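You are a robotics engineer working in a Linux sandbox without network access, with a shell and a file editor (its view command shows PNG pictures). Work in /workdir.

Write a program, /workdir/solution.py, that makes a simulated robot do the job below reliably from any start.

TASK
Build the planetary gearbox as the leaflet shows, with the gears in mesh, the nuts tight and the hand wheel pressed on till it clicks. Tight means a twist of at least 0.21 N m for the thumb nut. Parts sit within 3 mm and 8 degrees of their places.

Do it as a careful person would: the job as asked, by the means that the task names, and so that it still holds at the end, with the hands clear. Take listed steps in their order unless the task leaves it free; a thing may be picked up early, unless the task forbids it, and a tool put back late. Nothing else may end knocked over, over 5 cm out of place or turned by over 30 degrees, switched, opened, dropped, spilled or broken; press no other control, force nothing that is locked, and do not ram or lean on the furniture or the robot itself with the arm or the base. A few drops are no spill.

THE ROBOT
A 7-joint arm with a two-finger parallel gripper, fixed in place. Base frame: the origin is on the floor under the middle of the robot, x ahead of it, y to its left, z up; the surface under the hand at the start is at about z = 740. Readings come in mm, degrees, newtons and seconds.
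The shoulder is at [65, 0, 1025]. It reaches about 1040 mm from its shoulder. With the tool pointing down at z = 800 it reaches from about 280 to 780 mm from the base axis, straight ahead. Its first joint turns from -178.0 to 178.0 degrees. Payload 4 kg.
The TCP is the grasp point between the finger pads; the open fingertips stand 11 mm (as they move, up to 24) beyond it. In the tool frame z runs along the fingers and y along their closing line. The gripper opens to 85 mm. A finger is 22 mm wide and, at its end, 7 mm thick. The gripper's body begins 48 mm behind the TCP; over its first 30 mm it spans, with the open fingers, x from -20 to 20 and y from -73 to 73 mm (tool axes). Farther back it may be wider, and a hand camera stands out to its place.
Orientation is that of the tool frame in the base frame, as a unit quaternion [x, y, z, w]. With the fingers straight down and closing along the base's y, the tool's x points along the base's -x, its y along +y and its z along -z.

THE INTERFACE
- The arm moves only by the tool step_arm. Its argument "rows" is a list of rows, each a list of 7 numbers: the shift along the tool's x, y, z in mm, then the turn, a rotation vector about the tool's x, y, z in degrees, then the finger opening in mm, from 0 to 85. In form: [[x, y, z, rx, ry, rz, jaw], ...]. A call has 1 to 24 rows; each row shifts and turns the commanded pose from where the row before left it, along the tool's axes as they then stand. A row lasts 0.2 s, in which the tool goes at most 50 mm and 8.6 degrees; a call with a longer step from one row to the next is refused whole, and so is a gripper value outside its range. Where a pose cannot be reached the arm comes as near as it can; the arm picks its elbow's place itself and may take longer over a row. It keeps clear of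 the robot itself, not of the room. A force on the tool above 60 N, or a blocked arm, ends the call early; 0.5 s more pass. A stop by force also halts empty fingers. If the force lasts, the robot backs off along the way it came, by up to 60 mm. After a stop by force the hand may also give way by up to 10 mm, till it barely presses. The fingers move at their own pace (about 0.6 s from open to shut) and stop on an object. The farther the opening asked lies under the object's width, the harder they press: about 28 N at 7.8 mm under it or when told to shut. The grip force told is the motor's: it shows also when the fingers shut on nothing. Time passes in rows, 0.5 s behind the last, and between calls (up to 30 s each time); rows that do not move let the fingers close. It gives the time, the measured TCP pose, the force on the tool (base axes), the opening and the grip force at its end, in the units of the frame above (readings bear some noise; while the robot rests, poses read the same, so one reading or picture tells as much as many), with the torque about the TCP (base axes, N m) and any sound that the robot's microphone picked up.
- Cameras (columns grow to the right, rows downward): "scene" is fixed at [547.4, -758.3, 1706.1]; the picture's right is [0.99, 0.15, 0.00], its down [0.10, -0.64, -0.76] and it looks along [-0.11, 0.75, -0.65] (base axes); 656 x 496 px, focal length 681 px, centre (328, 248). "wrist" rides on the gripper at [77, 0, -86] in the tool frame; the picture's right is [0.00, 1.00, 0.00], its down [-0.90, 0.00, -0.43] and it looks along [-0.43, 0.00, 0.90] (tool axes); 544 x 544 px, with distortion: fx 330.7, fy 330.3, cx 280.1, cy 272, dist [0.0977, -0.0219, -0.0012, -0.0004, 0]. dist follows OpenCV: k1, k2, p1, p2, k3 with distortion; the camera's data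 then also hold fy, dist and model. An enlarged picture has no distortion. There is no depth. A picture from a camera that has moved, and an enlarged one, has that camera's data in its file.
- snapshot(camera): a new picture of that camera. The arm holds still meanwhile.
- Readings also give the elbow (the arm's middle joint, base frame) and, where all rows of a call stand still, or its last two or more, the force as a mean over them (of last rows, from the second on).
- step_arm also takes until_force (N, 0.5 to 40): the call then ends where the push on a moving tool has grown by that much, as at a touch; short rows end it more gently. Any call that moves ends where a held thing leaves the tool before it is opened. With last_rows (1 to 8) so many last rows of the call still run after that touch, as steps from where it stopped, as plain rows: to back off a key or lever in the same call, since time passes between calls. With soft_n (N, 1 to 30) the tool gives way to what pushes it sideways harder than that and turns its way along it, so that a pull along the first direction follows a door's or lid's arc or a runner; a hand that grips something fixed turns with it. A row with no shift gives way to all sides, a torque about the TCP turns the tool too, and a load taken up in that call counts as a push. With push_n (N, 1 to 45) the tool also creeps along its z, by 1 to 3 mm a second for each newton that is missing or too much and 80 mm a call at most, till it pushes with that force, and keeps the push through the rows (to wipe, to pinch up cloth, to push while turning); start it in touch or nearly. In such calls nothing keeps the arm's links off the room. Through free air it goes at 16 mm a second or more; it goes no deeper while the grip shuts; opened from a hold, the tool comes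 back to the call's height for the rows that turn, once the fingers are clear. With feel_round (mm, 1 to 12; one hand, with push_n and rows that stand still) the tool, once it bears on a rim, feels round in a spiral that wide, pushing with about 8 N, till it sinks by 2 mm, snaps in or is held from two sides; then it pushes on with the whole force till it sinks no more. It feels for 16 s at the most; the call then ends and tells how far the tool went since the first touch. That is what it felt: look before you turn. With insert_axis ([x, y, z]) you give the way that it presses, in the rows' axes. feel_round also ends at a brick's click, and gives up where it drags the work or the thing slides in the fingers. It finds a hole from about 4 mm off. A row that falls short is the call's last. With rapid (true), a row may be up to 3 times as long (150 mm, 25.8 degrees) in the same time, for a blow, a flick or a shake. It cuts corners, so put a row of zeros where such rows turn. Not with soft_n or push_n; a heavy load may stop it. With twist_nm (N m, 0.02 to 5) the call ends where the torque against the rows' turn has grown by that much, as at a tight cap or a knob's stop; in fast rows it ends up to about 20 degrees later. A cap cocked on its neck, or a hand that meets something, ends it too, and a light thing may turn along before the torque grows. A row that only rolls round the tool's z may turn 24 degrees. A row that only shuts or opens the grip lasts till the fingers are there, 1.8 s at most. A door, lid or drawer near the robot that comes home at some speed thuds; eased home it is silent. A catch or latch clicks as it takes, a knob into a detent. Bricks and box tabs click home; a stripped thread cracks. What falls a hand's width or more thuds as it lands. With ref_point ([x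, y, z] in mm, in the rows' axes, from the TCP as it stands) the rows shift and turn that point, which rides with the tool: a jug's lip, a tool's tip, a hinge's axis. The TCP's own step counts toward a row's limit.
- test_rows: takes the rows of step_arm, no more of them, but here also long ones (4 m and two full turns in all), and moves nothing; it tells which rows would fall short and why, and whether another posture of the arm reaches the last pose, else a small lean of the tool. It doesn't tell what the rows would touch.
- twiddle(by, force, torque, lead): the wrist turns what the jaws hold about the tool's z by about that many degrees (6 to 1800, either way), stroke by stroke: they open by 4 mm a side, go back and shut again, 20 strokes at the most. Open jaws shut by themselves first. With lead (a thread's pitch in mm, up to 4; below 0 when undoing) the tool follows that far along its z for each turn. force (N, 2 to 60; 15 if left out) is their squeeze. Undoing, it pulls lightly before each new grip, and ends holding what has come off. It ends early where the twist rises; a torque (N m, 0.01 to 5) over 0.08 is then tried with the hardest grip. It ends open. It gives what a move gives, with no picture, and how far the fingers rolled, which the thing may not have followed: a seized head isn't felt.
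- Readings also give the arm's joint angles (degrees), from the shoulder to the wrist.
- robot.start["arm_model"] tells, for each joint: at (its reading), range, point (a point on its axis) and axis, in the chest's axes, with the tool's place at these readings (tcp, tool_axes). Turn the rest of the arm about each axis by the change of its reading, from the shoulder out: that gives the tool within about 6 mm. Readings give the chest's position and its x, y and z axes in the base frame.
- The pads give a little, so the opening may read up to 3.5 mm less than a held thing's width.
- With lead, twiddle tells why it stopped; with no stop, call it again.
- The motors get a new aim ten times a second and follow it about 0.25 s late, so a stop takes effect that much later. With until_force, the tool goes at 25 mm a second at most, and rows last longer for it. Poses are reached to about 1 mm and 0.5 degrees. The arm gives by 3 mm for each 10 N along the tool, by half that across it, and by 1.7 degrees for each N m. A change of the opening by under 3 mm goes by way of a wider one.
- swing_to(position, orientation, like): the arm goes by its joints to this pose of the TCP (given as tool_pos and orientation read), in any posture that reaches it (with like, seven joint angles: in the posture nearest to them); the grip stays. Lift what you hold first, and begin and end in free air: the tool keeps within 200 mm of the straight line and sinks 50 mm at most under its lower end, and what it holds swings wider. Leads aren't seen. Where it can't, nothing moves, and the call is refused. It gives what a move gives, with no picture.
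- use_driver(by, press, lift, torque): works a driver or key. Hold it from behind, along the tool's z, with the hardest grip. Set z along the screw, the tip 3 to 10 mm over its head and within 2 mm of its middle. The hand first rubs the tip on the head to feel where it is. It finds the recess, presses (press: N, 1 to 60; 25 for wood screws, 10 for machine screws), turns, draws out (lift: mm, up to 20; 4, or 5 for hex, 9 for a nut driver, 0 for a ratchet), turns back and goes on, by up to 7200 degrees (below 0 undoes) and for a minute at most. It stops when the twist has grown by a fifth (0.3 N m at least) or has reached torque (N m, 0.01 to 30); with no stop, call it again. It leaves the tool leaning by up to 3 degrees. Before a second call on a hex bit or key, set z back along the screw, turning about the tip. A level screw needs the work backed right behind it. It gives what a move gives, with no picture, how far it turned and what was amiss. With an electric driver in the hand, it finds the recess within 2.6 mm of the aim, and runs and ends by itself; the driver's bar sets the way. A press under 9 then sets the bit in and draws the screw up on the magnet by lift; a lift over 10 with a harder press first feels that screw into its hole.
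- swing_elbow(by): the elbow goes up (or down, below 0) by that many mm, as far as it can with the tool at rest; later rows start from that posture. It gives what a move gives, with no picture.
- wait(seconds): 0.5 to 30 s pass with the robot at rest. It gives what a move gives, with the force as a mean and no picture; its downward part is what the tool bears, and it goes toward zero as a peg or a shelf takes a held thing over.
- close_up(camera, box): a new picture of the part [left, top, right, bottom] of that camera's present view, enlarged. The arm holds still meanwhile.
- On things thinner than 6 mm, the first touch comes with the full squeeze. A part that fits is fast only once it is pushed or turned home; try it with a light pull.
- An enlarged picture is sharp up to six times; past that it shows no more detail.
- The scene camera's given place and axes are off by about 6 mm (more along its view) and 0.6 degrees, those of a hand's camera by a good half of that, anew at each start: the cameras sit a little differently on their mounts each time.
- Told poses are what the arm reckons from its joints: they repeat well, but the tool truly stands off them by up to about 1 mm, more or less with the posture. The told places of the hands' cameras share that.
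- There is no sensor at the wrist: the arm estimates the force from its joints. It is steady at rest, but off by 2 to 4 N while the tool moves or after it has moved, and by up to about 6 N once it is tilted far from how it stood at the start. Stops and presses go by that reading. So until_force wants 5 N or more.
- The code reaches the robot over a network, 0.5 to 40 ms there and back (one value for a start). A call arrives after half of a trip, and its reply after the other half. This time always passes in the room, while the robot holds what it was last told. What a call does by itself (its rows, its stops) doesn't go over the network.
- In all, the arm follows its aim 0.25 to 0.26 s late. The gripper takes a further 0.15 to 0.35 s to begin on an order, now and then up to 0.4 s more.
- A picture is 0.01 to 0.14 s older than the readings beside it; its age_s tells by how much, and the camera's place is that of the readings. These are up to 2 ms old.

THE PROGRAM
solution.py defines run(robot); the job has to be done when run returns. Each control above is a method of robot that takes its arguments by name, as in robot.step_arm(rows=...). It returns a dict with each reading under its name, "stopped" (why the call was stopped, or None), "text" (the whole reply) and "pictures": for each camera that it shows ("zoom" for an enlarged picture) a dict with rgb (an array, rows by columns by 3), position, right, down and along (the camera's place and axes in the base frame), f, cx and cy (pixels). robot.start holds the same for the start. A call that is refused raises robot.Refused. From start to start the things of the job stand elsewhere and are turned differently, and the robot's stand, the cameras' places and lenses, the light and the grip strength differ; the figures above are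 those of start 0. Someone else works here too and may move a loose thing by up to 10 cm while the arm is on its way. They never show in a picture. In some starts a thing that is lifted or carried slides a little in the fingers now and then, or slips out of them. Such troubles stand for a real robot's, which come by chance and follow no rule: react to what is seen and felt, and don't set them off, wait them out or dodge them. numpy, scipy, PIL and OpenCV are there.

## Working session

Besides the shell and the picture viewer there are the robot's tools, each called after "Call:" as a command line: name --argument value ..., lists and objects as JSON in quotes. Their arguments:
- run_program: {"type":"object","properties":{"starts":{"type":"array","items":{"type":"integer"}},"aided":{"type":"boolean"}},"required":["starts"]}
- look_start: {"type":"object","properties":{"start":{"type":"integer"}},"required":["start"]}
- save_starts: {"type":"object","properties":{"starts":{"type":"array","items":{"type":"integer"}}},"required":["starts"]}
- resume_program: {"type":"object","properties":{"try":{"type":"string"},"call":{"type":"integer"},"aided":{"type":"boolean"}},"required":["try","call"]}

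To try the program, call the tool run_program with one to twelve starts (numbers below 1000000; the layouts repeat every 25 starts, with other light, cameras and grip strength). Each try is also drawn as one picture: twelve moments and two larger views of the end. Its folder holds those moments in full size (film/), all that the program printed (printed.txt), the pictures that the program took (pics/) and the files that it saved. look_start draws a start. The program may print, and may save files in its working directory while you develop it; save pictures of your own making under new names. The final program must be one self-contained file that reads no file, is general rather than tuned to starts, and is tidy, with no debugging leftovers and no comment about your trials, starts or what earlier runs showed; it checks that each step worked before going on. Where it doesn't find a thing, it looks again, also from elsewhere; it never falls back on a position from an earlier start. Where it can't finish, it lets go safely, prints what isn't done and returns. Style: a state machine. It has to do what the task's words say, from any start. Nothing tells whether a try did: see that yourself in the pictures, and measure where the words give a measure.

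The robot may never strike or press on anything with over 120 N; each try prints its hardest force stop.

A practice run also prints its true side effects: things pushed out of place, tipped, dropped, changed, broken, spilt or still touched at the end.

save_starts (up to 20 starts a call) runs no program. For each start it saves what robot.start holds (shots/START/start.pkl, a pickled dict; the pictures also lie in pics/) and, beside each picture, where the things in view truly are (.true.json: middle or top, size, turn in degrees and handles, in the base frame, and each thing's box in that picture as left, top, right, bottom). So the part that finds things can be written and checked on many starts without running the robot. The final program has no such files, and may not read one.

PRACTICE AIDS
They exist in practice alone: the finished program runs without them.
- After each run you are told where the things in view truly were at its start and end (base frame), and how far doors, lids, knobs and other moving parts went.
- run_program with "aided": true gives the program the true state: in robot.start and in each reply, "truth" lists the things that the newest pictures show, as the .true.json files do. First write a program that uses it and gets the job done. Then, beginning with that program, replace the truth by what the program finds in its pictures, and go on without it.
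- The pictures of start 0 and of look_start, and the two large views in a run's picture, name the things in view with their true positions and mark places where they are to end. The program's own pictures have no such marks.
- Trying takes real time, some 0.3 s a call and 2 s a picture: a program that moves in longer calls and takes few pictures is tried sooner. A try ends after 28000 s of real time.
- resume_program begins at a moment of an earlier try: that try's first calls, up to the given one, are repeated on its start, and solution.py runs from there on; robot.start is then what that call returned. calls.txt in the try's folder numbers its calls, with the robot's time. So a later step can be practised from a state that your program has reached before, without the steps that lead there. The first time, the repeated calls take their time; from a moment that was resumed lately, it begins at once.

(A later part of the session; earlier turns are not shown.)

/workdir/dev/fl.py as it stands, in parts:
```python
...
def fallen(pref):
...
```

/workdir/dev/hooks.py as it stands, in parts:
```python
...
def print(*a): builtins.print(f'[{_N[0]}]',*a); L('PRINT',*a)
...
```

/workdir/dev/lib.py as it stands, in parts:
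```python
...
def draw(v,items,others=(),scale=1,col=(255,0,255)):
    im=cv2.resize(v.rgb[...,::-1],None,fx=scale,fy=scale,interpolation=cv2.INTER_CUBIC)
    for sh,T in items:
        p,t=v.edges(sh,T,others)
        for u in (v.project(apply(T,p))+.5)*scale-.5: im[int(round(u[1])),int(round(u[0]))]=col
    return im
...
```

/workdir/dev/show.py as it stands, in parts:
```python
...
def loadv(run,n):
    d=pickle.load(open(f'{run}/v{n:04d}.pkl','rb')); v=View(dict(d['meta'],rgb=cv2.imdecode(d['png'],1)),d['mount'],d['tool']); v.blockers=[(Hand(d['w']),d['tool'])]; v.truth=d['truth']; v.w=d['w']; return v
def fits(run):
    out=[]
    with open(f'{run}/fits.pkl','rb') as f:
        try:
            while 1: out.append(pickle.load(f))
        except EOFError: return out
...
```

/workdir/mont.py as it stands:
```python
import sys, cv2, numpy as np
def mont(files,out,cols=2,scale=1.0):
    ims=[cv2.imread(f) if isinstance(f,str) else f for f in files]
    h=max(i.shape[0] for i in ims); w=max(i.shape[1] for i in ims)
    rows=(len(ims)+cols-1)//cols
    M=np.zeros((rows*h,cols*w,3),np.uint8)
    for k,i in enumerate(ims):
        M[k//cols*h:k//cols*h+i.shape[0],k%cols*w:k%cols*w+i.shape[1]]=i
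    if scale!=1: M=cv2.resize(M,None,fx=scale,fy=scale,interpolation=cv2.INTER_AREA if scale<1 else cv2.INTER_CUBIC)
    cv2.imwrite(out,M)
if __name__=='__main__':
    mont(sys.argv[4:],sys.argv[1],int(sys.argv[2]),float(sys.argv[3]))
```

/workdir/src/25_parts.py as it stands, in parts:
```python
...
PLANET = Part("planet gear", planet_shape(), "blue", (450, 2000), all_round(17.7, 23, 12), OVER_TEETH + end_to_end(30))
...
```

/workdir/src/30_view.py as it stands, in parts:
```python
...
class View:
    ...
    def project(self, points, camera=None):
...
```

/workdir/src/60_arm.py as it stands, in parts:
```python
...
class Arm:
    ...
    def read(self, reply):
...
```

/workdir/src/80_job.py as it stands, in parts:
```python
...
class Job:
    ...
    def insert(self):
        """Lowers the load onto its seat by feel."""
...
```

```bash
cd /workdir && cat src/10_geom.py src/30_view.py; cat dev/hooks.py dev/fl.py dev/x3.py dev/x4.py lg.sh
```

```text
import itertools
import math

import cv2
import numpy as np
from scipy.optimize import least_squares, linear_sum_assignment
from scipy.spatial.transform import Rotation

# ---------------------------------------------------------------- poses


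def pose(x=0.0, y=0.0, z=0.0, yaw=0.0):
    """Rigid transform: a turn about z, then a shift."""
    c, s = math.cos(math.radians(yaw)), math.sin(math.radians(yaw))
    return np.array([[c, -s, 0, x], [s, c, 0, y], [0, 0, 1, z], [0, 0, 0, 1.0]])


def twist(six):
    """Rigid transform from a shift and a rotation vector in degrees; also for a stack of them."""
    six = np.asarray(six, float)
    T = np.tile(np.eye(4), (*six.shape[:-1], 1, 1))
    T.reshape(-1, 4, 4)[:, :3, :3] = Rotation.from_rotvec(np.radians(six[..., 3:6]).reshape(-1, 3)).as_matrix()
    T[..., :3, 3] = six[..., :3]
    return T


def untwist(T):
    return np.r_[T[:3, 3], Rotation.from_matrix(T[:3, :3]).as_rotvec(degrees=True)]


def inv(T):
    U = np.eye(4)
    U[:3, :3] = T[:3, :3].T
    U[:3, 3] = -T[:3, :3].T @ T[:3, 3]
    return U


def apply(T, points):
    return np.asarray(points, float) @ T[:3, :3].T + T[:3, 3]


def placed(T, position):
    U = T.copy()
    U[:3, 3] = position
    return U


def raised(T, dz):
    return pose(z=dz) @ T


def blend(A, B, share):
    """The pose that lies this share of the straight way from A to B."""
    return A @ twist(share * untwist(inv(A) @ B))


def yaw_of(T):
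    return math.degrees(math.atan2(T[1, 0], T[0, 0]))


def tilt_of(T):
    return math.degrees(math.acos(np.clip(T[2, 2], -1, 1)))


def wrap(angle, period=360.0):
    return (angle + period / 2) % period - period / 2


def polar(radius, angle):
    a = np.radians(angle)
    return np.stack([radius * np.cos(a), radius * np.sin(a)], -1)


def apart(A, B):
    """Level distance between two poses."""
    return float(np.linalg.norm(A[:2, 3] - B[:2, 3]))


def near(points, spot, reach):
    """The points within a level distance of a spot."""
    return points[np.linalg.norm(points[:, :2] - spot[:2], axis=1) < reach]


def unit(v):
    return v / np.maximum(np.linalg.norm(v, axis=-1, keepdims=True), 1e-9)


DOWN = np.diag([1.0, -1.0, -1.0, 1.0])


# ---------------------------------------------------------------- pictures


class View:
    """A picture with its camera; `mount` corrects the told camera pose in the camera's own frame."""

    def __init__(self, picture, mount=None, tool=None):
        self.rgb = np.ascontiguousarray(picture["rgb"])
        axes = np.array([picture["right"], picture["down"], picture["along"]], float).T
        self.told = np.eye(4)
        self.told[:3, :3] = Rotation.from_matrix(axes).as_matrix()
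        self.told[:3, 3] = picture["position"]
        self.T = self.told if mount is None else self.told @ mount
        self.tool = tool
        self.f = np.array([picture["f"], picture.get("fy") or picture["f"]], float)
        self.centre = np.array([picture["cx"], picture["cy"]], float) - 0.5
        self.dist = np.zeros(5) if picture.get("dist") is None else np.array(picture["dist"], float)
        self.size = np.array(self.rgb.shape[1::-1])
        self.blockers = []
        self._slopes = self._ridges = None

    def project(self, points, camera=None):
        local = apply(inv(self.T if camera is None else camera), points)
        xy = local[..., :2] / np.maximum(local[..., 2:], 1.0)
        if self.dist.any():
            k1, k2, p1, p2, k3 = self.dist
            x, y = xy[..., 0], xy[..., 1]
            rr = np.minimum(x * x + y * y, 2.0)
            gain = 1 + rr * (k1 + rr * (k2 + rr * k3))
            xy = np.stack([x * gain + 2 * p1 * x * y + p2 * (rr + 2 * x * x),
                           y * gain + p1 * (rr + 2 * y * y) + 2 * p2 * x * y], -1)
        return xy * self.f + self.centre

    def ground(self, pixels, z):
        """Where the rays through these pixels meet the level plane at z."""
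        xy = (np.asarray(pixels, float).reshape(-1, 2) - self.centre) / self.f
        if self.dist.any():
            xy = cv2.undistortPoints(xy[:, None], np.eye(3), self.dist)[:, 0]
        ray = np.c_[xy, np.ones(len(xy))] @ self.T[:3, :3].T
        return self.T[:3, 3] + ray * (z - self.T[2, 3]) / np.minimum(ray[:, 2:], -1e-3)

    def contains(self, pixels, margin=3):
        return ((pixels > margin) & (pixels < self.size - 1 - margin)).all(-1)

    def pixels_per_mm(self, point):
        return float(self.f[0] / max(apply(inv(self.T), point)[2], 20.0))

    def slopes(self):
        """Colour gradients (x then y, three channels each), scaled so that 1 is a faint edge."""
        if self._slopes is None:
            image = cv2.GaussianBlur(np.sqrt(self.rgb.astype(np.float32) + 8), (0, 0), 1.1)
            both = np.dstack([cv2.Sobel(image, cv2.CV_32F, *order, scale=0.125) for order in ((1, 0), (0, 1))])
            grain = np.median(np.linalg.norm(both, axis=2))
            self._slopes = both / max(0.06, 3.5 * grain)
        return self._slopes

    def field(self, blur, wanted=True):
        """Thin edges, where wanted, as doubled-angle vectors spread over `blur` pixels."""
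        if self._ridges is None:
            gx, gy = self.slopes()[..., :3], self.slopes()[..., 3:]
            xx, yy, xy = (gx * gx).sum(2), (gy * gy).sum(2), (gx * gy).sum(2)
            power = xx + yy
            angle = 0.5 * np.arctan2(2 * xy, xx - yy)
            grid = np.dstack(np.meshgrid(np.arange(self.size[0]), np.arange(self.size[1])))
            step = np.dstack([np.cos(angle), np.sin(angle)])
            ridge = (power >= sample(power, grid + step)) & (power >= sample(power, grid - step))
            self._ridges = (np.dstack([xx - yy, 2 * xy]) * (ridge / (power + 2.0))[..., None]).astype(np.float32)
        blur = max(1.0, blur)
        return cv2.GaussianBlur(self._ridges * np.atleast_3d(wanted), (0, 0), blur) * 2.5 * blur

    def unblocked(self, points, others=()):
        keep = self.contains(self.project(points))
        for shape, T in itertools.chain(self.blockers, others):
            keep[keep] = ~shape.hides(apply(inv(T), points[keep]), apply(inv(T), self.T[:3, 3]))
        return keep

    def edges(self, shape, T, others=()):
        """The shape's edges that this picture should show, in the shape's frame."""
        points, tangents = shape.edges(apply(inv(T), self.T[:3, 3]))
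        keep = self.unblocked(apply(T, points), others)
        return points[keep], tangents[keep]

    def trace(self, T, points, tangents):
        pixels = self.project(apply(T, points))
        along = unit(self.project(apply(T, points + 0.05 * tangents)) - pixels)
        return pixels, np.stack([-along[:, 1], along[:, 0]], 1)

    def gaps(self, pixels, normals, reach):
        """Distance along each normal to the likeliest picture edge, and that edge's strength (0 to 1)."""
        steps = np.arange(-math.ceil(reach * 2) - 1, math.ceil(reach * 2) + 2) * 0.5
        probes = pixels[:, None] + steps[:, None] * normals[:, None]
        gx, gy = sample(self.slopes()[..., :3], probes), sample(self.slopes()[..., 3:], probes)
        nx, ny = normals[:, None, :1], normals[:, None, 1:]
        across = np.linalg.norm(gx * nx + gy * ny, axis=2)
        along = np.linalg.norm(gy * nx - gx * ny, axis=2)
        left, mid, right = across[:, :-2], across[:, 1:-1], across[:, 2:]
        peak = (mid >= left) & (mid > right) & (mid > 1.5 * along[:, 1:-1])
        strength = peak * mid ** 2 / (mid ** 2 + 1.5)
        best = np.argmax(strength * np.exp(-(steps[1:-1] / reach) ** 2), axis=1)
        row = np.arange(len(pixels))
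        left, mid, right = left[row, best], mid[row, best], right[row, best]
        fine = np.clip(0.25 * (right - left) / np.maximum(2 * mid - left - right, 1e-6), -0.5, 0.5)
        return steps[best + 1] + fine, strength[row, best]


def sample(image, pixels):
    """Bilinear samples of an image at a two-dimensional array of pixel positions."""
    return cv2.remap(np.ascontiguousarray(image), np.asarray(pixels, np.float32), None, cv2.INTER_LINEAR)


# ================= DEV HOOKS (not in the final program)
import pickle, time, sys, builtins
np.set_printoptions(precision=2,suppress=True,linewidth=200)
_LOG=open('dev.log','w'); _N=[0]; _J=[None]; _V=[0]; _T0=time.time()
def L(*a): builtins.print(f'[{_N[0]}]',*a,file=_LOG,flush=True)
def print(*a): builtins.print(f'[{_N[0]}]',*a); L('PRINT',*a)
class _R:
    def __init__(s,r): s.r=r; s.start=r.start; s.Refused=r.Refused
    def __getattr__(s,n):
        f=getattr(s.r,n)
        def g(**k):
            _N[0]+=1
            try: r=f(**k)
            except s.Refused as e: L('REFUSED',n,e); raise
            if n in('snapshot','close_up'):
                s.truth=r.get('truth')
            elif n not in('wait','test_rows'):
                o={a:b for a,b in k.items() if a not in('rows','position','orientation','like')}
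                known=('clock','tool_pos','orientation','wrist_force','torque','width','finger_force','joint angles','elbow','chest','joints allow')
                extra=[l for l in r['text'].split('\n') if not l.startswith(known)]
                ex=' | '.join(extra).replace("the force on the tool changed by as much as was asked; the commanded pose now lies on the row's line, as far along as the tool got",'TOUCH')
                L(' ',n if n!='step_arm' else f"mv{len(k['rows'])}",o or '',f"t={r['clock']}",r['tool_pos'],'F',r['wrist_force'],'M',r['torque'],'w',r['width'],r['finger_force'],'q',[round(x) for x in r['joint angles']],ex)
            elif n=='wait':
                extra=[l for l in r['text'].split('\n') if not l.startswith(('clock','tool_pos','orientation','wrist_force','torque','width','finger_force','joint angles','elbow','chest','joints allow'))]
                if extra: L('  wait',extra)
            return r
        return g
_view=Eye.view
def _v(self,pic):
    v=_view(self,pic); v.n=_N[0]
    meta={k:x for k,x in pic.items() if k!='rgb'}
    pickle.dump(dict(meta=meta,png=cv2.imencode('.png',v.rgb)[1],mount=self.mount,tool=v.tool,w=self.arm.width,truth=getattr(self.robot,'truth',None)),open(f'v{v.n:04d}.pkl','wb'))
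    return v
Eye.view=_v
_refine=refine
def refine(views,shape,T,sigma=LEVEL,**o):
    U,q=_refine(views,shape,T,sigma,**o); v=views[0]; fn=sys._getframe(1).f_code.co_name
    if not v.dist.any() and hasattr(v,'n') and fn not in('find_held','<listcomp>','find_fallen'):
        name=next((p.name for p in PARTS if p.shape is shape),'plate')
        L('   fit',fn,name,f'q={q:.2f}',U[:3,3],f'yaw {yaw_of(U):.2f} tilt {tilt_of(U):.2f}','d',untwist(inv(T)@U))
        with open('fits.pkl','ab') as f: pickle.dump((v.n,fn,name,T,U,q),f)
    return U,q
_h=Job.height
def _height(self):
    h=_h(self)
    if h<10 and getattr(self,'_n',0)!=_N[0]:
        self._n=_N[0]; L('   offset',(inv(self.arm.T)@self.target)[:3,3]-self.load.T[:3,3],'aim',untwist(inv(self.arm.T)@self.arm.aim)[:3])
    return h
Job.height=_height
def _dump(job):
    ids={id(p):('P',i) for i,p in enumerate(PARTS)}; ids[id(job.robot)]=('R',0)
    ids.update({id(c):('C',c.__name__) for c in globals().values() if isinstance(c,type) and c.__module__==Job.__module__})
    def flat(o,memo):
        if id(o) in ids: return ('@',)+ids[id(o)]
        if isinstance(o,(list,tuple)): return type(o)(flat(x,memo) for x in o)
        if isinstance(o,Shape): return ('@','B',0)
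        if id(type(o)) in ids:
            if id(o) not in memo:
                memo[id(o)]=d={'@cls':type(o).__name__}; d.update({k:flat(x,memo) for k,x in vars(o).items()})
                if isinstance(o,View): d.update(rgb=None,_slopes=None,_fields={})
                if isinstance(o,Arm): d.update(reply=None)
            return memo[id(o)]
        return o
    return flat(job,{})
def _load(d,robot):
    memo={}
    def up(o):
        if isinstance(o,tuple) and len(o)==3 and isinstance(o[0],str) and o[0]=='@':
            return PARTS[o[2]] if o[1]=='P' else robot if o[1]=='R' else None
        if isinstance(o,(list,tuple)): return type(o)(up(x) for x in o)
        if isinstance(o,dict) and '@cls' in o:
            if id(o) not in memo:
                memo[id(o)]=x=object.__new__(globals()[o['@cls']]); vars(x).update({k:up(y) for k,y in o.items() if k!='@cls'})
            return memo[id(o)]
        return o
    job=up(d)
    if job.bench and job.bench.boards:
        sh,B,_=leaflet_board(*job.bench.plan.leaflet(job.bench.plate)); job.bench.boards=[(sh,B)]
    return job
STOP=lambda job,state: False
RESUME=None
def run(robot):
    import zlib
    robot=_R(robot)
    if RESUME:
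        n,name,d=pickle.loads(zlib.decompress(RESUME)); job=_load(d,robot); job.arm.read(robot.r.wait(seconds=0.5)); _N[0]=n+1; state=getattr(job,name)
        for k,x in vars(Job.__new__(Job)).items(): vars(job).setdefault(k,x)
    else:
        job=Job(robot); state=job.survey
    _J[0]=job
    while state is not None:
        st=job.step
        L('STATE',state.__name__,(job.steps.index(st),st.part.name) if st else '',f'real {time.time()-_T0:.0f}')
        if state.__name__ in('choose','grasp','carry','aim','screw','press','look_round','seek','set_down'):
            open(f's{_N[0]:04d}_{state.__name__}.z','wb').write(zlib.compress(pickle.dumps((_N[0],state.__name__,_dump(job)))))
        if state.__name__=='insert': L('   load',untwist(job.load.T@pose(yaw=-yaw_of(DOWN@job.load.T))@DOWN),'target',untwist(inv(job.bench.plate@st.seat)@job.target))
        if state.__name__=='grasp' and not job.thing.standing(): L('   THING',job.thing.middle(),round(tilt_of(job.thing.T)),[(t['centre'],t['tilt']) for t in getattr(robot,'truth',None) or [] if t['name']==st.part.name])
        if STOP(job,state): break
        prev=state; state=job.advance(state) if hasattr(job,'advance') else state()
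        if prev.__name__=='take_stock' and job.bench: L('   mount',untwist(job.eye.mount),'plate',untwist(job.bench.plate),[(t.part.name,*np.round(t.T[:2,3]).astype(int).tolist(),round(t.quality,2)) for t in job.bench.loose])
        if prev.__name__=='accept': L('   seated',untwist(inv(job.bench.plate@st.seat)@job.thing.T))
    if state is None: job.finish()
_grip=Pilot.grip
def _g(self,thing):
    t=time.time(); g=_grip(self,thing)
    if g is None or not g.fits or time.time()-t>1.5: L('   grip',f'{time.time()-t:.1f}s',*(() if g is None else ('w',g.width,g.opening,'rest',g.tilt,'askew',round(tilt_of(g.tool@DOWN)),'fits',g.fits,self.arm.coordinates(thing.T@g.tool).round())))
    return g
Pilot.grip=_g
_ff=find_fallen
def find_fallen(views,paints,part,spot,reach,others):
    t=time.time(); th=_ff(views,paints,part,spot,reach,others)
    L('   FALLEN',[v.n for v in views],spot.round().tolist(),f'q={th.quality:.2f}',th.middle(),round(tilt_of(th.T)),f'{time.time()-t:.0f}s',[(t['centre'],t['tilt']) for t in getattr(_J[0].robot,'truth',None) or [] if t['name']==part.name])
    with open('fits.pkl','ab') as f:
        for v in views: pickle.dump((v.n,'fallen',part.name,th.T,th.T,th.quality),f)
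    return th
_fh=find_held
def find_held(view,paint,load):
    th=_fh(view,paint,load); L('   held',load.part.name,f'q={th.quality:.2f}',th.T[:3,3]-load.T[:3,3],untwist(th.T@inv(load.T))[3:])
    with open('fits.pkl','ab') as f: pickle.dump((view.n,'look_at_load',load.part.name,view.tool@load.T,view.tool@th.T,th.quality),f)
    return th
import re,sys,glob,numpy as np
def fallen(pref):
  for run in sorted(glob.glob(f'/workdir/runs/{pref}*')):
    part=''
    for l in open(run+'/dev.log'):
        m=re.search(r"STATE \w+ \(\d+, '(.*)'\)",l)
        if m: part=m[1]
        m=re.search(r'FALLEN (\[.*?\]) (\[.*?\]) q=([\d.]+) \[(.*?)\] (\d+) (\d+)s (.*)',l)
        if m:
            mid=np.array(list(map(float,m[4].split()))); spot=np.array(eval(m[2])); tr=eval(m[7])
            t=min(tr,key=lambda t:np.linalg.norm(t[0]-mid),default=None)
            yield dict(run=run,part=part,ns=eval(m[1]),spot=spot,q=float(m[3]),mid=mid,tilt=int(m[5]),secs=int(m[6]),truth=tr,near=t)
if __name__=='__main__':
  for f in fallen(sys.argv[1]):
    t=f['near']; d=np.linalg.norm(t[0]-f['mid']) if t else 999
    if d<12 or f['q']>0.45: print(f['run'][-2:],f['ns'][2],f['part'].split()[-1] if 'gear' not in f['part'] else f['part'].split()[0],f['q'],f['tilt'],f"z{f['mid'][2]:.0f}",'| d',round(d,1),t and t[1])
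# practice only: open the fingers on the way once per step, to exercise the recovery
_carry=Pilot.carry; _dropped=set(); _rng=[None]
def _c(self,goal,load):
    job=_J[0]; k=job.steps.index(job.step); arm=self.arm
    if _rng[0] is None: _rng[0]=np.random.default_rng(int(self.bench.plate[0,3]*1000)+SEED)
    if sys._getframe(1).f_code.co_name!='carry' or k in _dropped or _rng[0].random()>CHANCE(job.step.part): _dropped.add(k); return _carry(self,goal,load)
    _dropped.add(k); glide=arm.glide
    def g(*way,**o):
        ok=[i for i,T in enumerate(way) if i>0 and WHERE(self.bench.off_plate(apply(T,load.middle())))] or [1]
        n=int(_rng[0].choice(ok)); way=list(way)+[way[-1]]*3; m=max(1,n-2)
        glide(*way[:m],**o)
        leg=[arm.aim]+way[m:m+4]; rows=[]
        for i,(a,b) in enumerate(zip(leg,leg[1:])):
            d=untwist(inv(a)@b); c=math.ceil(max(np.linalg.norm(d[:3])/26,np.linalg.norm(d[3:])/8,1e-6))
            rows+=[[*map(float,d/c),arm.held+5.0 if i else arm.jaw]]*c
        w=arm.held; arm.held=0; arm.control('step_arm',rows=rows); arm.jaw=w+5
        L('PRINT dropped at',apply(inv(self.bench.plate)@arm.T,load.T[:3,3]).round()); raise Slipped('test drop')
    arm.glide=g
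    try: _carry(self,goal,load)
    finally: del arm.glide
Pilot.carry=_c
SEED=0; CHANCE=lambda p:0.7; WHERE=lambda d:d>25
_mode=[None]
def _m():
    if _mode[0] is None: _mode[0]=int(_rng[0].integers(3)); L('PRINT mode',_mode[0])
    return _mode[0]
CHANCE=lambda p:(0.7,0.7*(p in(CARRIER,BUSH,RING,PLANET,SUN)),0.85*(p in(SPACER,BRIDGE,NUT,WHEEL)))[_m()]
WHERE=lambda d:d>25 if _m()==0 else d<5
#!/bin/bash
# lg.sh RUNPREFIX from to
awk -F'[][]' -v a=$2 -v b=$3 '$2>=a && $2<=b' /workdir/runs/$1*/dev.log | grep -v "wait \['mean force[^']*'\]$" | sed -E "s/ M \[[^]]*\]//; s/ t=[0-9.]*//; s/mean force: \[[^]]*\]//; s/'until_force'/uf/; s/ +/ /g" | if [ -z "$4" ]; then sed -E 's/ q \[[^]]*\]//'; else cat; fi | cut -c1-260
```

```bash
cd /workdir && cat dev/h1.py dev/h3.py dev/show.py dev/ed.py; python3 - <<'E'
import sys; sys.path.insert(0,'dev')
from fl import *
import collections
T=collections.defaultdict(list);F=collections.defaultdict(list)
for f in fallen('015'):
    t=f['near']; d=np.linalg.norm(t[0]-f['mid']) if t else 999
    lim=20 if f['part'] in('ring gear','planet carrier','bearing bridge') else 5
    (T if d<lim else F)[f['part']].append(f['q'])
for p in set(T)|set(F): print(p,'true',sorted(T[p]),'\n    false',sorted(F[p])[::-1][:14],len(F[p]))
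E
```

```text
exec(open('/workdir/dev/show.py').read())
import re,time,zlib
def state(run,n=None):
    fs=sorted(glob.glob(run+'/s0*.z')); f=[x for x in fs if n is None or int(x.split('/')[-1][1:5])<=n][-1]
    return pickle.loads(zlib.decompress(open(f,'rb').read()))[2]
if sys.argv[0].endswith('h1.py'):
  ims=[]
  for run in sorted(glob.glob('runs/014_*')):
    V=[(int(m[1]),json.loads(m[2])) for m in re.finditer(r'VIEWS (\d+) (.*)',open(run+'/dev.log').read())]
    for k in range(0,len(V),3):
        st=state(run,V[k][0]); tint=st['bench']['tint']; t=V[k][1]; part=next(p for p in PARTS if p.name==t['name'])
        views=[loadv(run,n) for n,_ in V[k:k+3]]; c=np.array(t['centre'])
        for v in views: v.subject=c
        t0=time.time(); th=find_fallen(views,[paints(v,tint)[part.paint] for v in views],part,c+[9,-12,0],60,[(PLATE,st['bench']['plate'])])
        up=Thing(part,*refine([views[1]],part.shape,recognise(views[1],part,c).T,reaches=(.8,.5,.3)))
        print(run[-2:],V[k][0],part.name,t['tilt'],'->',round(tilt_of(th.T),1),th.middle()-c,f'q={th.quality:.2f} upright q={up.quality:.2f} {time.time()-t0:.1f}s',flush=True)
        ims.append(draw(views[1],[th.body()])[122:422,122:422])
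  mont(ims,'tmp/a.png',5)
# offline test of planner timing
exec(open('/workdir/dev/h1.py').read())
src=open('dev/hooks.py').read(); exec(src[src.index('def _load'):src.index('STOP=')])
start=pickle.load(open(glob.glob('/workdir/shots/*/start.pkl')[0],'rb'))
class R: start=start
def getjob(run,n):
    job=_load(state(run,n),R); a=Arm(R); 
    for k in('upper_arm','forearm','wrist_limit','held','heard','reply'): 
        if getattr(job.arm,k,None) is None: setattr(job.arm,k,getattr(a,k))
    job.pilot=Pilot(job.arm,job.eye,job.bench); return job
if sys.argv[0].endswith('h3.py'):
  job=getjob('runs/013_start25',52); P=job.pilot
  def rep(th):
    t=time.time(); g=P.grip(th); t1=time.time()
    if g is None: print(th.part.name,None,f'{t1-t:.1f}s'); return
    load=Thing(th.part,inv(g.tool)); job.arm.held=job.arm.width=g.width; job.arm.aim=th.T@g.tool
    pl=None if g.fits else P.free_place(load,g.rest)
    print(th.part.name,f'{t1-t:.1f}s {time.time()-t1:.1f}s',g.width,g.opening,'rest',g.tilt,'askew',round(tilt_of(g.tool@DOWN)),g.fits,job.arm.coordinates(th.T@g.tool).round(),'' if pl is None else job.arm.coordinates(pl@g.tool).round(),flush=True)
  for part,tilt in((BUSH,90),(SPACER,90),(NUT,90),(NUT,180),(PLANET,118),(PLANET,180),(SUN,106),(WHEEL,180),(WHEEL,90)):
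    for yaw in (0,90,180):
        T=pose(500,190,0,yaw+25)@twist([0,0,0,0,tilt,0])@pose(yaw=7*(part.shape.period>0)); T=raised(T,TABLE-apply(T,part.shape.skin)[:,2].min()); print(tilt,yaw,end=' '); rep(Thing(part,T))
exec(open('/workdir/dev/lib.py').read())
def loadv(run,n):
    d=pickle.load(open(f'{run}/v{n:04d}.pkl','rb')); v=View(dict(d['meta'],rgb=cv2.imdecode(d['png'],1)),d['mount'],d['tool']); v.blockers=[(Hand(d['w']),d['tool'])]; v.truth=d['truth']; v.w=d['w']; return v
def fits(run):
    out=[]
    with open(f'{run}/fits.pkl','rb') as f:
        try:
            while 1: out.append(pickle.load(f))
        except EOFError: return out
SH={p.name:p.shape for p in PARTS}; SH['plate']=PLATE
if sys.argv[0].endswith('show.py'):
    run=glob.glob('/workdir/runs/'+sys.argv[1]+'*')[0]; F=fits(run); ims=[]
    for n in map(int,sys.argv[2:]):
        fs=[f for f in F if f[0]==n]; best={}
        for f in fs: best[(f[2],)+tuple(np.round(f[4][:2,3]/30))]=f
        im=draw(loadv(run,n),[(SH[f[2]],f[4]) for f in best.values()],scale=0.75); cv2.putText(im,str(n),(4,16),0,.6,(0,255,255),2); ims.append(im)
    mont(ims,'/workdir/tmp/a.png',min(4,len(ims)))

def sub(p,a,b):
    p='/workdir/'+(p if '/' in p else 'src/'+p); s=open(p).read(); assert s.count(a)==1,(p,a,s.count(a)); open(p,'w').write(s.replace(a,b))
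def between(p,a,b,new):
    p='/workdir/'+(p if '/' in p else 'src/'+p); s=open(p).read(); i=s.index(a); j=s.index(b,i); open(p,'w').write(s[:i]+new+s[j:])
spacer true [0.57, 0.58, 0.63, 0.63, 0.69, 0.71, 0.82] 
    false [0.25, 0.24, 0.24, 0.19, 0.17] 5
planet bush true [0.41, 0.48, 0.49, 0.49, 0.51, 0.53, 0.53, 0.54, 0.55, 0.55, 0.55, 0.57, 0.57, 0.58, 0.58, 0.58, 0.6, 0.61, 0.61, 0.61, 0.61, 0.63, 0.63, 0.64, 0.64, 0.64, 0.65, 0.67, 0.68, 0.68, 0.71] 
    false [0.25, 0.22, 0.22, 0.21, 0.21, 0.2, 0.19, 0.18] 8
bearing bridge true [] 
    false [0.27, 0.14, 0.14, 0.13, 0.13] 5
planet carrier true [0.8, 0.82, 0.82, 0.82] 
    false [] 0
ring gear true [0.87, 0.87, 0.89, 0.9, 0.9, 0.93] 
    false [] 0
planet gear true [0.33, 0.34, 0.34, 0.34, 0.34, 0.35, 0.36, 0.37, 0.37, 0.37, 0.38, 0.38, 0.4, 0.4, 0.4, 0.4, 0.41, 0.41, 0.42, 0.42, 0.43, 0.44, 0.44, 0.45, 0.45, 0.46, 0.46, 0.48, 0.49, 0.5, 0.5, 0.52, 0.52, 0.54, 0.55, 0.56, 0.64, 0.68] 
    false [0.21, 0.21, 0.2, 0.19, 0.18, 0.18, 0.18, 0.17, 0.15, 0.15, 0.14, 0.14, 0.14] 13
thumb nut true [0.66, 0.71, 0.72, 0.72, 0.73, 0.73, 0.77, 0.77, 0.78, 0.78] 
    false [0.45, 0.33, 0.3, 0.21, 0.19, 0.19, 0.17, 0.17, 0.16, 0.16, 0.16, 0.15] 12
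```

```bash
cd /workdir && cat dev/lib.py && cat > dev/p1.py <<'E'
exec(open('/workdir/dev/h1.py').read())
sys.path.insert(0,'/workdir/dev'); from fl import fallen
ims=[];seen=set()
for f in fallen('015'):
    if f['part']=='planet gear' and f['q']>0.3:
        key=(f['run'],tuple((f['mid']/8).round()))
        if key in seen: continue
        seen.add(key); F={x[0]:x for x in fits(f['run']) if x[1]=='fallen'}
        print(f['run'][-2:],f['ns'],f['q'],f['tilt'],f['mid'],f['near'])
        for n in f['ns'][::2]:
            v=loadv(f['run'],n); T=F[n][4]; c=v.project(f['mid']).astype(int); c=np.clip(c,90,454)
            ims.append(cv2.resize(draw(v,[(PLANET.shape,T)],scale=2)[2*c[1]-180:2*c[1]+180,2*c[0]-180:2*c[0]+180],(300,300)))
mont(ims[:20],'tmp/a.png',5)
E
python3 dev/p1.py
```

```text
import glob,sys,pickle,json
sys.path.insert(0,'/workdir')
for _f in sorted(glob.glob('/workdir/src/*.py')): exec(compile(open(_f).read(),_f,'exec'))
from mont import mont
np.set_printoptions(precision=2,suppress=True,linewidth=170)
def draw(v,items,others=(),scale=1,col=(255,0,255)):
    im=cv2.resize(v.rgb[...,::-1],None,fx=scale,fy=scale,interpolation=cv2.INTER_CUBIC)
    for sh,T in items:
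        p,t=v.edges(sh,T,others)
        for u in (v.project(apply(T,p))+.5)*scale-.5: im[int(round(u[1])),int(round(u[0]))]=col
    return im
def ortho(v,T,z,half,res):
    g=np.arange(-half,half+1e-6,1/res); X,Y=np.meshgrid(g,-g)
    return sample(v.rgb[...,::-1],v.project(apply(T,np.stack([X,Y,0*X+z],-1))))
54 [431, 434, 437] 0.43 90 [268.45 459.09 760.55] ([268.0, 458.0, 761.0], 90)
56 [492, 495, 498] 0.5 180 [357.99 424.81 765.82] ([358.0, 425.0, 765.0], 180)
56 [606, 609, 612] 0.55 0 [336.3  541.49 765.32] ([337.0, 541.0, 765.0], 0)
57 [432, 435, 438] 0.34 104 [390.12 324.1  769.98] ([390.0, 323.0, 770.0], 105)
57 [615, 618, 621] 0.33 101 [390.91 323.52 769.99] ([391.0, 323.0, 770.0], 102)
59 [269, 272, 275] 0.68 0 [372.44 451.51 793.1 ] ([372.0, 451.0, 793.0], 0)
```

View /workdir/tmp/a.png

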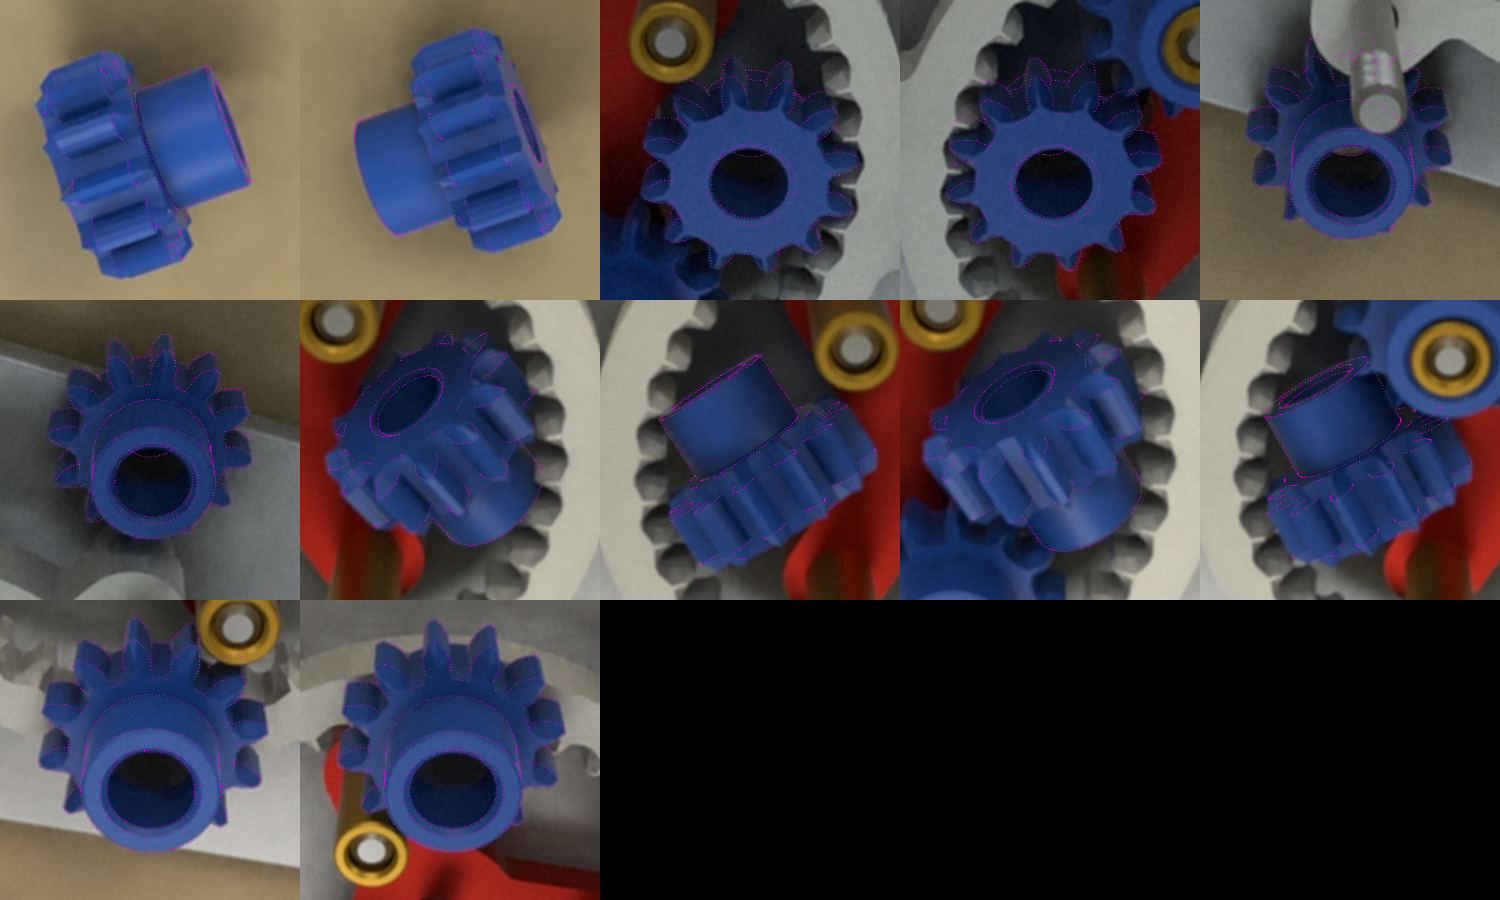

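```bash
cd /workdir && grep -E "PRINT|FALLEN|seated|THING|grip" runs/015_start54/dev.log | sed -E 's/ +/ /g' | cut -c1-200 | head -50
```

```text
[62] PRINT mode 1
[74] seated [ 0.17 -0.24 0.03 0. 0. -0.18]
[87] PRINT dropped at [ 53. -52. 99.]
[87] PRINT planet bush: test drop
[99] FALLEN [93, 96, 99] [506.0, 320.0, 770.0] q=0.51 [507.17 321.19 757.49] 90 27s [([324.0, 158.0, 755.0], 0), ([506.0, 321.0, 757.0], 90), ([374.0, 125.0, 755.0], 0)]
[109] FALLEN [103, 106, 109] [492.0, 349.0, 770.0] q=0.57 [507.14 321.15 757.26] 90 27s [([324.0, 158.0, 755.0], 0), ([506.0, 321.0, 757.0], 90), ([374.0, 125.0, 755.0], 0)]
[109] THING [507.14 321.15 757.26] 90 [([324.0, 158.0, 755.0], 0), ([506.0, 321.0, 757.0], 90), ([374.0, 125.0, 755.0], 0)]
[109] grip 109.5s w 30 46 rest 90 askew 90 fits False [552. 35. 779. -66. -1. 2.]
[134] FALLEN [128, 131, 134] [571.0, 274.0, 750.0] q=0.48 [570.55 275.46 747.45] 90 27s [([324.0, 158.0, 755.0], 0), ([570.0, 275.0, 747.0], 90), ([374.0, 125.0, 755.0], 0)]
[144] FALLEN [138, 141, 144] [418.0, 418.0, 770.0] q=0.21 [383.96 439.16 761.34] 84 12s [([324.0, 158.0, 755.0], 0), ([570.0, 275.0, 747.0], 90), ([374.0, 125.0, 755.0], 0)]
[154] FALLEN [148, 151, 154] [418.0, 277.0, 770.0] q=0.18 [458.88 328.39 758.53] 77 29s [([324.0, 158.0, 755.0], 0), ([570.0, 275.0, 747.0], 90), ([374.0, 125.0, 755.0], 0)]
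[164] FALLEN [158, 161, 164] [347.0, 347.0, 770.0] q=0.21 [313.8 299.94 758.26] 79 35s [([324.0, 158.0, 755.0], 0), ([570.0, 275.0, 747.0], 90), ([374.0, 125.0, 755.0], 0)]
[164] PRINT planet bush: not in sight
[221] seated [-0.46 1.28 0.63 0. 0. 70.06]
[234] PRINT dropped at [-75. -13. 99.]
[234] PRINT planet bush: test drop
[246] FALLEN [240, 243, 246] [337.0, 232.0, 750.0] q=0.58 [335.76 230.42 746.84] 90 22s [([335.0, 230.0, 747.0], 90), ([570.0, 275.0, 747.0], 90), ([427.0, 312.0, 776.0], 0)]
[246] THING [335.76 230.42 746.84] 90 [([335.0, 230.0, 747.0], 90), ([570.0, 275.0, 747.0], 90), ([427.0, 312.0, 776.0], 0)]
[246] grip 3.9s w 14 30 rest 0 askew 48 fits False [373. 38. 767. -42. -31. 28.]
[288] seated [ -1. -0.49 0.74 -0. -0. -179.82]
[297] FALLEN [291, 294, 297] [374.0, 284.0, 770.0] q=0.41 [424.62 310. 777.13] 16 22s [([383.0, 356.0, 776.0], 180), ([570.0, 275.0, 747.0], 90), ([426.0, 312.0, 776.0], 0)]
[307] FALLEN [301, 304, 307] [418.0, 276.0, 770.0] q=0.57 [425.37 310.84 774.85] 9 24s [([383.0, 356.0, 776.0], 180), ([570.0, 275.0, 747.0], 90), ([426.0, 312.0, 776.0], 0)]
[307] THING [425.37 310.84 774.85] 9 [([383.0, 356.0, 776.0], 180), ([570.0, 275.0, 747.0], 90), ([426.0, 312.0, 776.0], 0)]
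[324] PRINT planet bush: stuck above its seat
[334] PRINT planet bush: stuck above its seat
[366] seated [ -0.06 -1.62 1.39 0. 0. -43.47]
[379] PRINT dropped at [38. 71. 99.]
[379] PRINT ring gear: test drop
[391] FALLEN [385, 388, 391] [371.0, 491.0, 750.0] q=0.89 [377.52 455.82 757.16] 7 20s [([368.0, 459.0, 756.0], 7)]
[391] THING [377.52 455.82 757.16] 7 [([368.0, 459.0, 756.0], 7)]
[411] seated [-0.05 -0.39 0.7 0. 0. -0.16]
[424] PRINT dropped at [-14. 47. 70.]
[424] PRINT planet gear: test drop
[437] FALLEN [431, 434, 437] [264.0, 464.0, 750.0] q=0.43 [268.45 459.09 760.55] 90 22s [([88.0, 446.0, 755.0], 0), ([268.0, 458.0, 761.0], 90), ([85.0, 661.0, 755.0], 0)]
[447] FALLEN [441, 444, 447] [375.0, 371.0, 770.0] q=0.21 [315.41 316.33 764.78] 105 24s [([88.0, 446.0, 755.0], 0), ([268.0, 458.0, 761.0], 90), ([85.0, 661.0, 755.0], 0)]
[457] FALLEN [451, 454, 457] [347.0, 347.0, 770.0] q=0.18 [314.87 418.87 798.84] 101 17s [([88.0, 446.0, 755.0], 0), ([268.0, 458.0, 761.0], 90), ([85.0, 661.0, 755.0], 0)]
[467] FALLEN [461, 464, 467] [418.0, 418.0, 770.0] q=0.20 [367.61 458.93 754.12] 102 28s [([88.0, 446.0, 755.0], 0), ([268.0, 458.0, 761.0], 90), ([85.0, 661.0, 755.0], 0)]
[477] FALLEN [471, 474, 477] [418.0, 277.0, 770.0] q=0.18 [459.75 225.34 758.68] 102 9s [([88.0, 446.0, 755.0], 0), ([268.0, 458.0, 761.0], 90), ([85.0, 661.0, 755.0], 0)]
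[487] FALLEN [481, 484, 487] [489.0, 348.0, 770.0] q=0.17 [545.42 311.14 757.97] 102 16s [([88.0, 446.0, 755.0], 0), ([268.0, 458.0, 761.0], 90), ([85.0, 661.0, 755.0], 0)]
[487] PRINT planet gear: not in sight
[551] seated [ 0.72 1.24 0.33 0. 0. 148.47]
[555] PRINT planet gear: not seen standing there
[564] FALLEN [558, 561, 564] [260.0, 466.0, 750.0] q=0.42 [268.68 459. 760.28] 90 10s [([428.0, 311.0, 776.0], 0), ([268.0, 458.0, 761.0], 90), ([85.0, 661.0, 755.0], 0)]
[564] PRINT planet gear: not in sight
[631] seated [ -0.68 0.1 0.55 0. 0. 118.75]
[640] FALLEN [634, 637, 640] [260.0, 467.0, 750.0] q=0.40 [268.57 459.08 760.37] 90 8s [([428.0, 311.0, 776.0], 0), ([268.0, 458.0, 761.0], 90), ([383.0, 356.0, 776.0], 0)]
[640] PRINT planet gear: not in sight
[683] PRINT planet gear: not seen standing there
[692] FALLEN [686, 689, 692] [261.0, 466.0, 750.0] q=0.41 [268.56 459.04 760.47] 90 14s [([428.0, 311.0, 776.0], 0), ([268.0, 458.0, 761.0], 90), ([383.0, 356.0, 776.0], 0)]
[702] FALLEN [696, 699, 702] [287.0, 454.0, 750.0] q=0.38 [268.5 459.08 760.24] 90 10s [([428.0, 311.0, 776.0], 0), ([268.0, 458.0, 761.0], 90), ([383.0, 356.0, 776.0], 0)]
```

```bash
cd /workdir && ./lg.sh 015_start76 268 300 | grep -vE " mv[0-9]" | cut -c1-170; echo; ./lg.sh 015_start58 148 180 | grep -vE " mv[0-9]"| cut -c1-170
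```

```text
[269] STATE check (2, 'planet bush') real 571
[273] fit refit planet bush q=0.97 [418.31 321.03 762.16] yaw -4.75 tilt 0.00 d [ 0.34 -0.1 0.55 0. 0. 0.04]
[273] STATE accept (2, 'planet bush') real 573
[273] seated [ -0.33 -0.1 0.55 -0. -0. -169.77]
[273] STATE choose (2, 'planet bush') real 573
[273] STATE locate (4, 'ring gear') real 575
[277] fit measure ring gear q=0.58 [334.33 596.15 740. ] yaw 57.90 tilt 0.00 d [0.12 0.06 0. 0. 0. 0.02]
[277] STATE grasp (4, 'ring gear') real 588
[280] fit measure ring gear q=0.02 [336.71 597.1 740. ] yaw 56.25 tilt 0.00 d [ 0.11 0.09 0. 0. 0. -0.15]
[280] PRINT ring gear: not under the hand
[280] STATE look_round (4, 'ring gear') real 593
[284] STATE seek (4, 'ring gear') real 605
[293] FALLEN [287, 290, 293] [342.0, 683.0, 750.0] q=0.87 [341.86 675.67 749.2 ] 0 31s [([346.0, 683.0, 748.0], 0)]
[293] STATE grasp (4, 'ring gear') real 654
[296] fit measure ring gear q=0.95 [341.78 675.63 741.2 ] yaw -61.20 tilt 0.04 d [-0.01 -0.1 0. -0. -0. -0.02]
[300] STATE carry (4, 'ring gear') real 668

[149] STATE check (2, 'planet bush') real 326
[153] fit refit planet bush q=0.99 [383.49 426.86 762.07] yaw 14.96 tilt 0.00 d [ 0.35 0.17 0.8 0. 0. -0.03]
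[153] STATE accept (2, 'planet bush') real 328
[153] seated [ -0.32 0.22 0.8 -0. -0. -150.12]
[153] STATE choose (2, 'planet bush') real 328
[153] STATE locate (4, 'ring gear') real 331
[157] fit measure ring gear q=0.83 [251.16 644.75 740. ] yaw 15.14 tilt 0.00 d [0.01 0.03 0. 0. 0. 0.01]
[157] STATE grasp (4, 'ring gear') real 344
[160] fit measure ring gear q=0.04 [253.63 642.81 740. ] yaw 21.48 tilt 0.00 d [0.07 0.03 0. 0. 0. 0.34]
[160] PRINT ring gear: not under the hand
[160] STATE look_round (4, 'ring gear') real 353
[164] STATE locate (4, 'ring gear') real 369
[168] fit measure ring gear q=0.78 [184.97 620.07 740. ] yaw 14.65 tilt 0.00 d [ 0.01 0.02 0. 0. 0. -0.01]
[168] STATE grasp (4, 'ring gear') real 385
[171] fit measure ring gear q=0.75 [184.91 619.82 740. ] yaw 14.54 tilt 0.00 d [-0.02 0.17 0. 0. 0. -0.11]
[175] STATE carry (4, 'ring gear') real 393
[176] STATE aim (4, 'ring gear') real 400
[178] held ring gear q=0.89 [ 0.8 -0.01 -1.35] [0.05 0.06 0.22]
[179] fit find_seat plate q=0.91 [418.07 417.71 739.83] yaw 45.07 tilt 0.00 d [-0.09 -0.15 0.06 0. 0. -0.01]
[180] STATE insert (4, 'ring gear') real 415
[180] load [ 0.8 -58.21 24.61 0.05 0.06 0. ] target [ 0. 0. 0. -0. -0. -120.]
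```

```bash
cd /workdir && grep -n "left the tool" runs/01[345]_*/dev.log | cut -c1-60 ; grep -B3 -A4 -m1 "left the tool" runs/015_start60/dev.log | sed -E 's/ +/ /g; s/ M \[[^]]*\]//; s/ q \[[^]]*\]//' | cut -c1-330
```

```text
runs/013_start25/dev.log:254:[203]   mv23  t=295.8 [263.6, 4
runs/013_start33/dev.log:586:[454]   mv17  t=850.0 [500.1, 3
runs/013_start33/dev.log:689:[547]   mv24  t=1181.1 [706.8, 
runs/013_start36/dev.log:90:[84]   mv17  t=143.4 [326.5, 294
runs/015_start56/dev.log:512:[444]   mv9  t=823.5 [245.5, 48
runs/015_start57/dev.log:225:[197]   mv1  t=389.1 [383.0, 35
runs/015_start57/dev.log:226:[197] PRINT planet bush: stoppe
runs/015_start57/dev.log:346:[304]   mv18  t=615.9 [478.4, 2
runs/015_start59/dev.log:457:[357]   mv1  t=592.9 [192.6, 64
runs/015_start59/dev.log:458:[357] PRINT sun gear: stopped i
runs/015_start60/dev.log:619:[474]   mv3  t=730.0 [687.6, 22
runs/015_start60/dev.log:622:[475]   mv2  t=731.6 [689.0, 22
runs/015_start60/dev.log:623:[475] PRINT bearing bridge: sto
runs/015_start60/dev.log:670:[520]   mv15  t=802.8 [606.5, 2
[471] mv1 t=724.1 [686.6, 224.7, 777.5] F [1.3, -1.6, -0.1] w 38.5 0.0 
[472] mv3 {'until_force': 8} t=726.0 [687.2, 224.6, 766.8] F [1.2, -1.4, -0.5] w 38.5 0.1 
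[473] mv2 t=727.7 [687.2, 224.6, 766.9] F [-0.9, -2.5, 1.0] w 22.0 35.4 mean force: [0.21, -0.92, 0.34]
[474] mv3 t=730.0 [687.6, 224.3, 777.9] F [0.0, -0.9, 0.8] w 12.2 0.1 stopped in row 3: the held thing left the tool; the commanded pose is now the measured one
[474] PRINT bearing bridge: slipped from the fingers
[474] STATE look_round (12, 'bearing bridge') real 963
[475] mv2 t=731.6 [689.0, 224.9, 780.7] F [1.6, -1.5, 1.7] w 12.2 0.1 stopped in row 1: the held thing left the tool; the commanded pose is now the measured one
[475] PRINT bearing bridge: stopped in row 1: the held thing left the tool; the commanded pose is now the measured one
```

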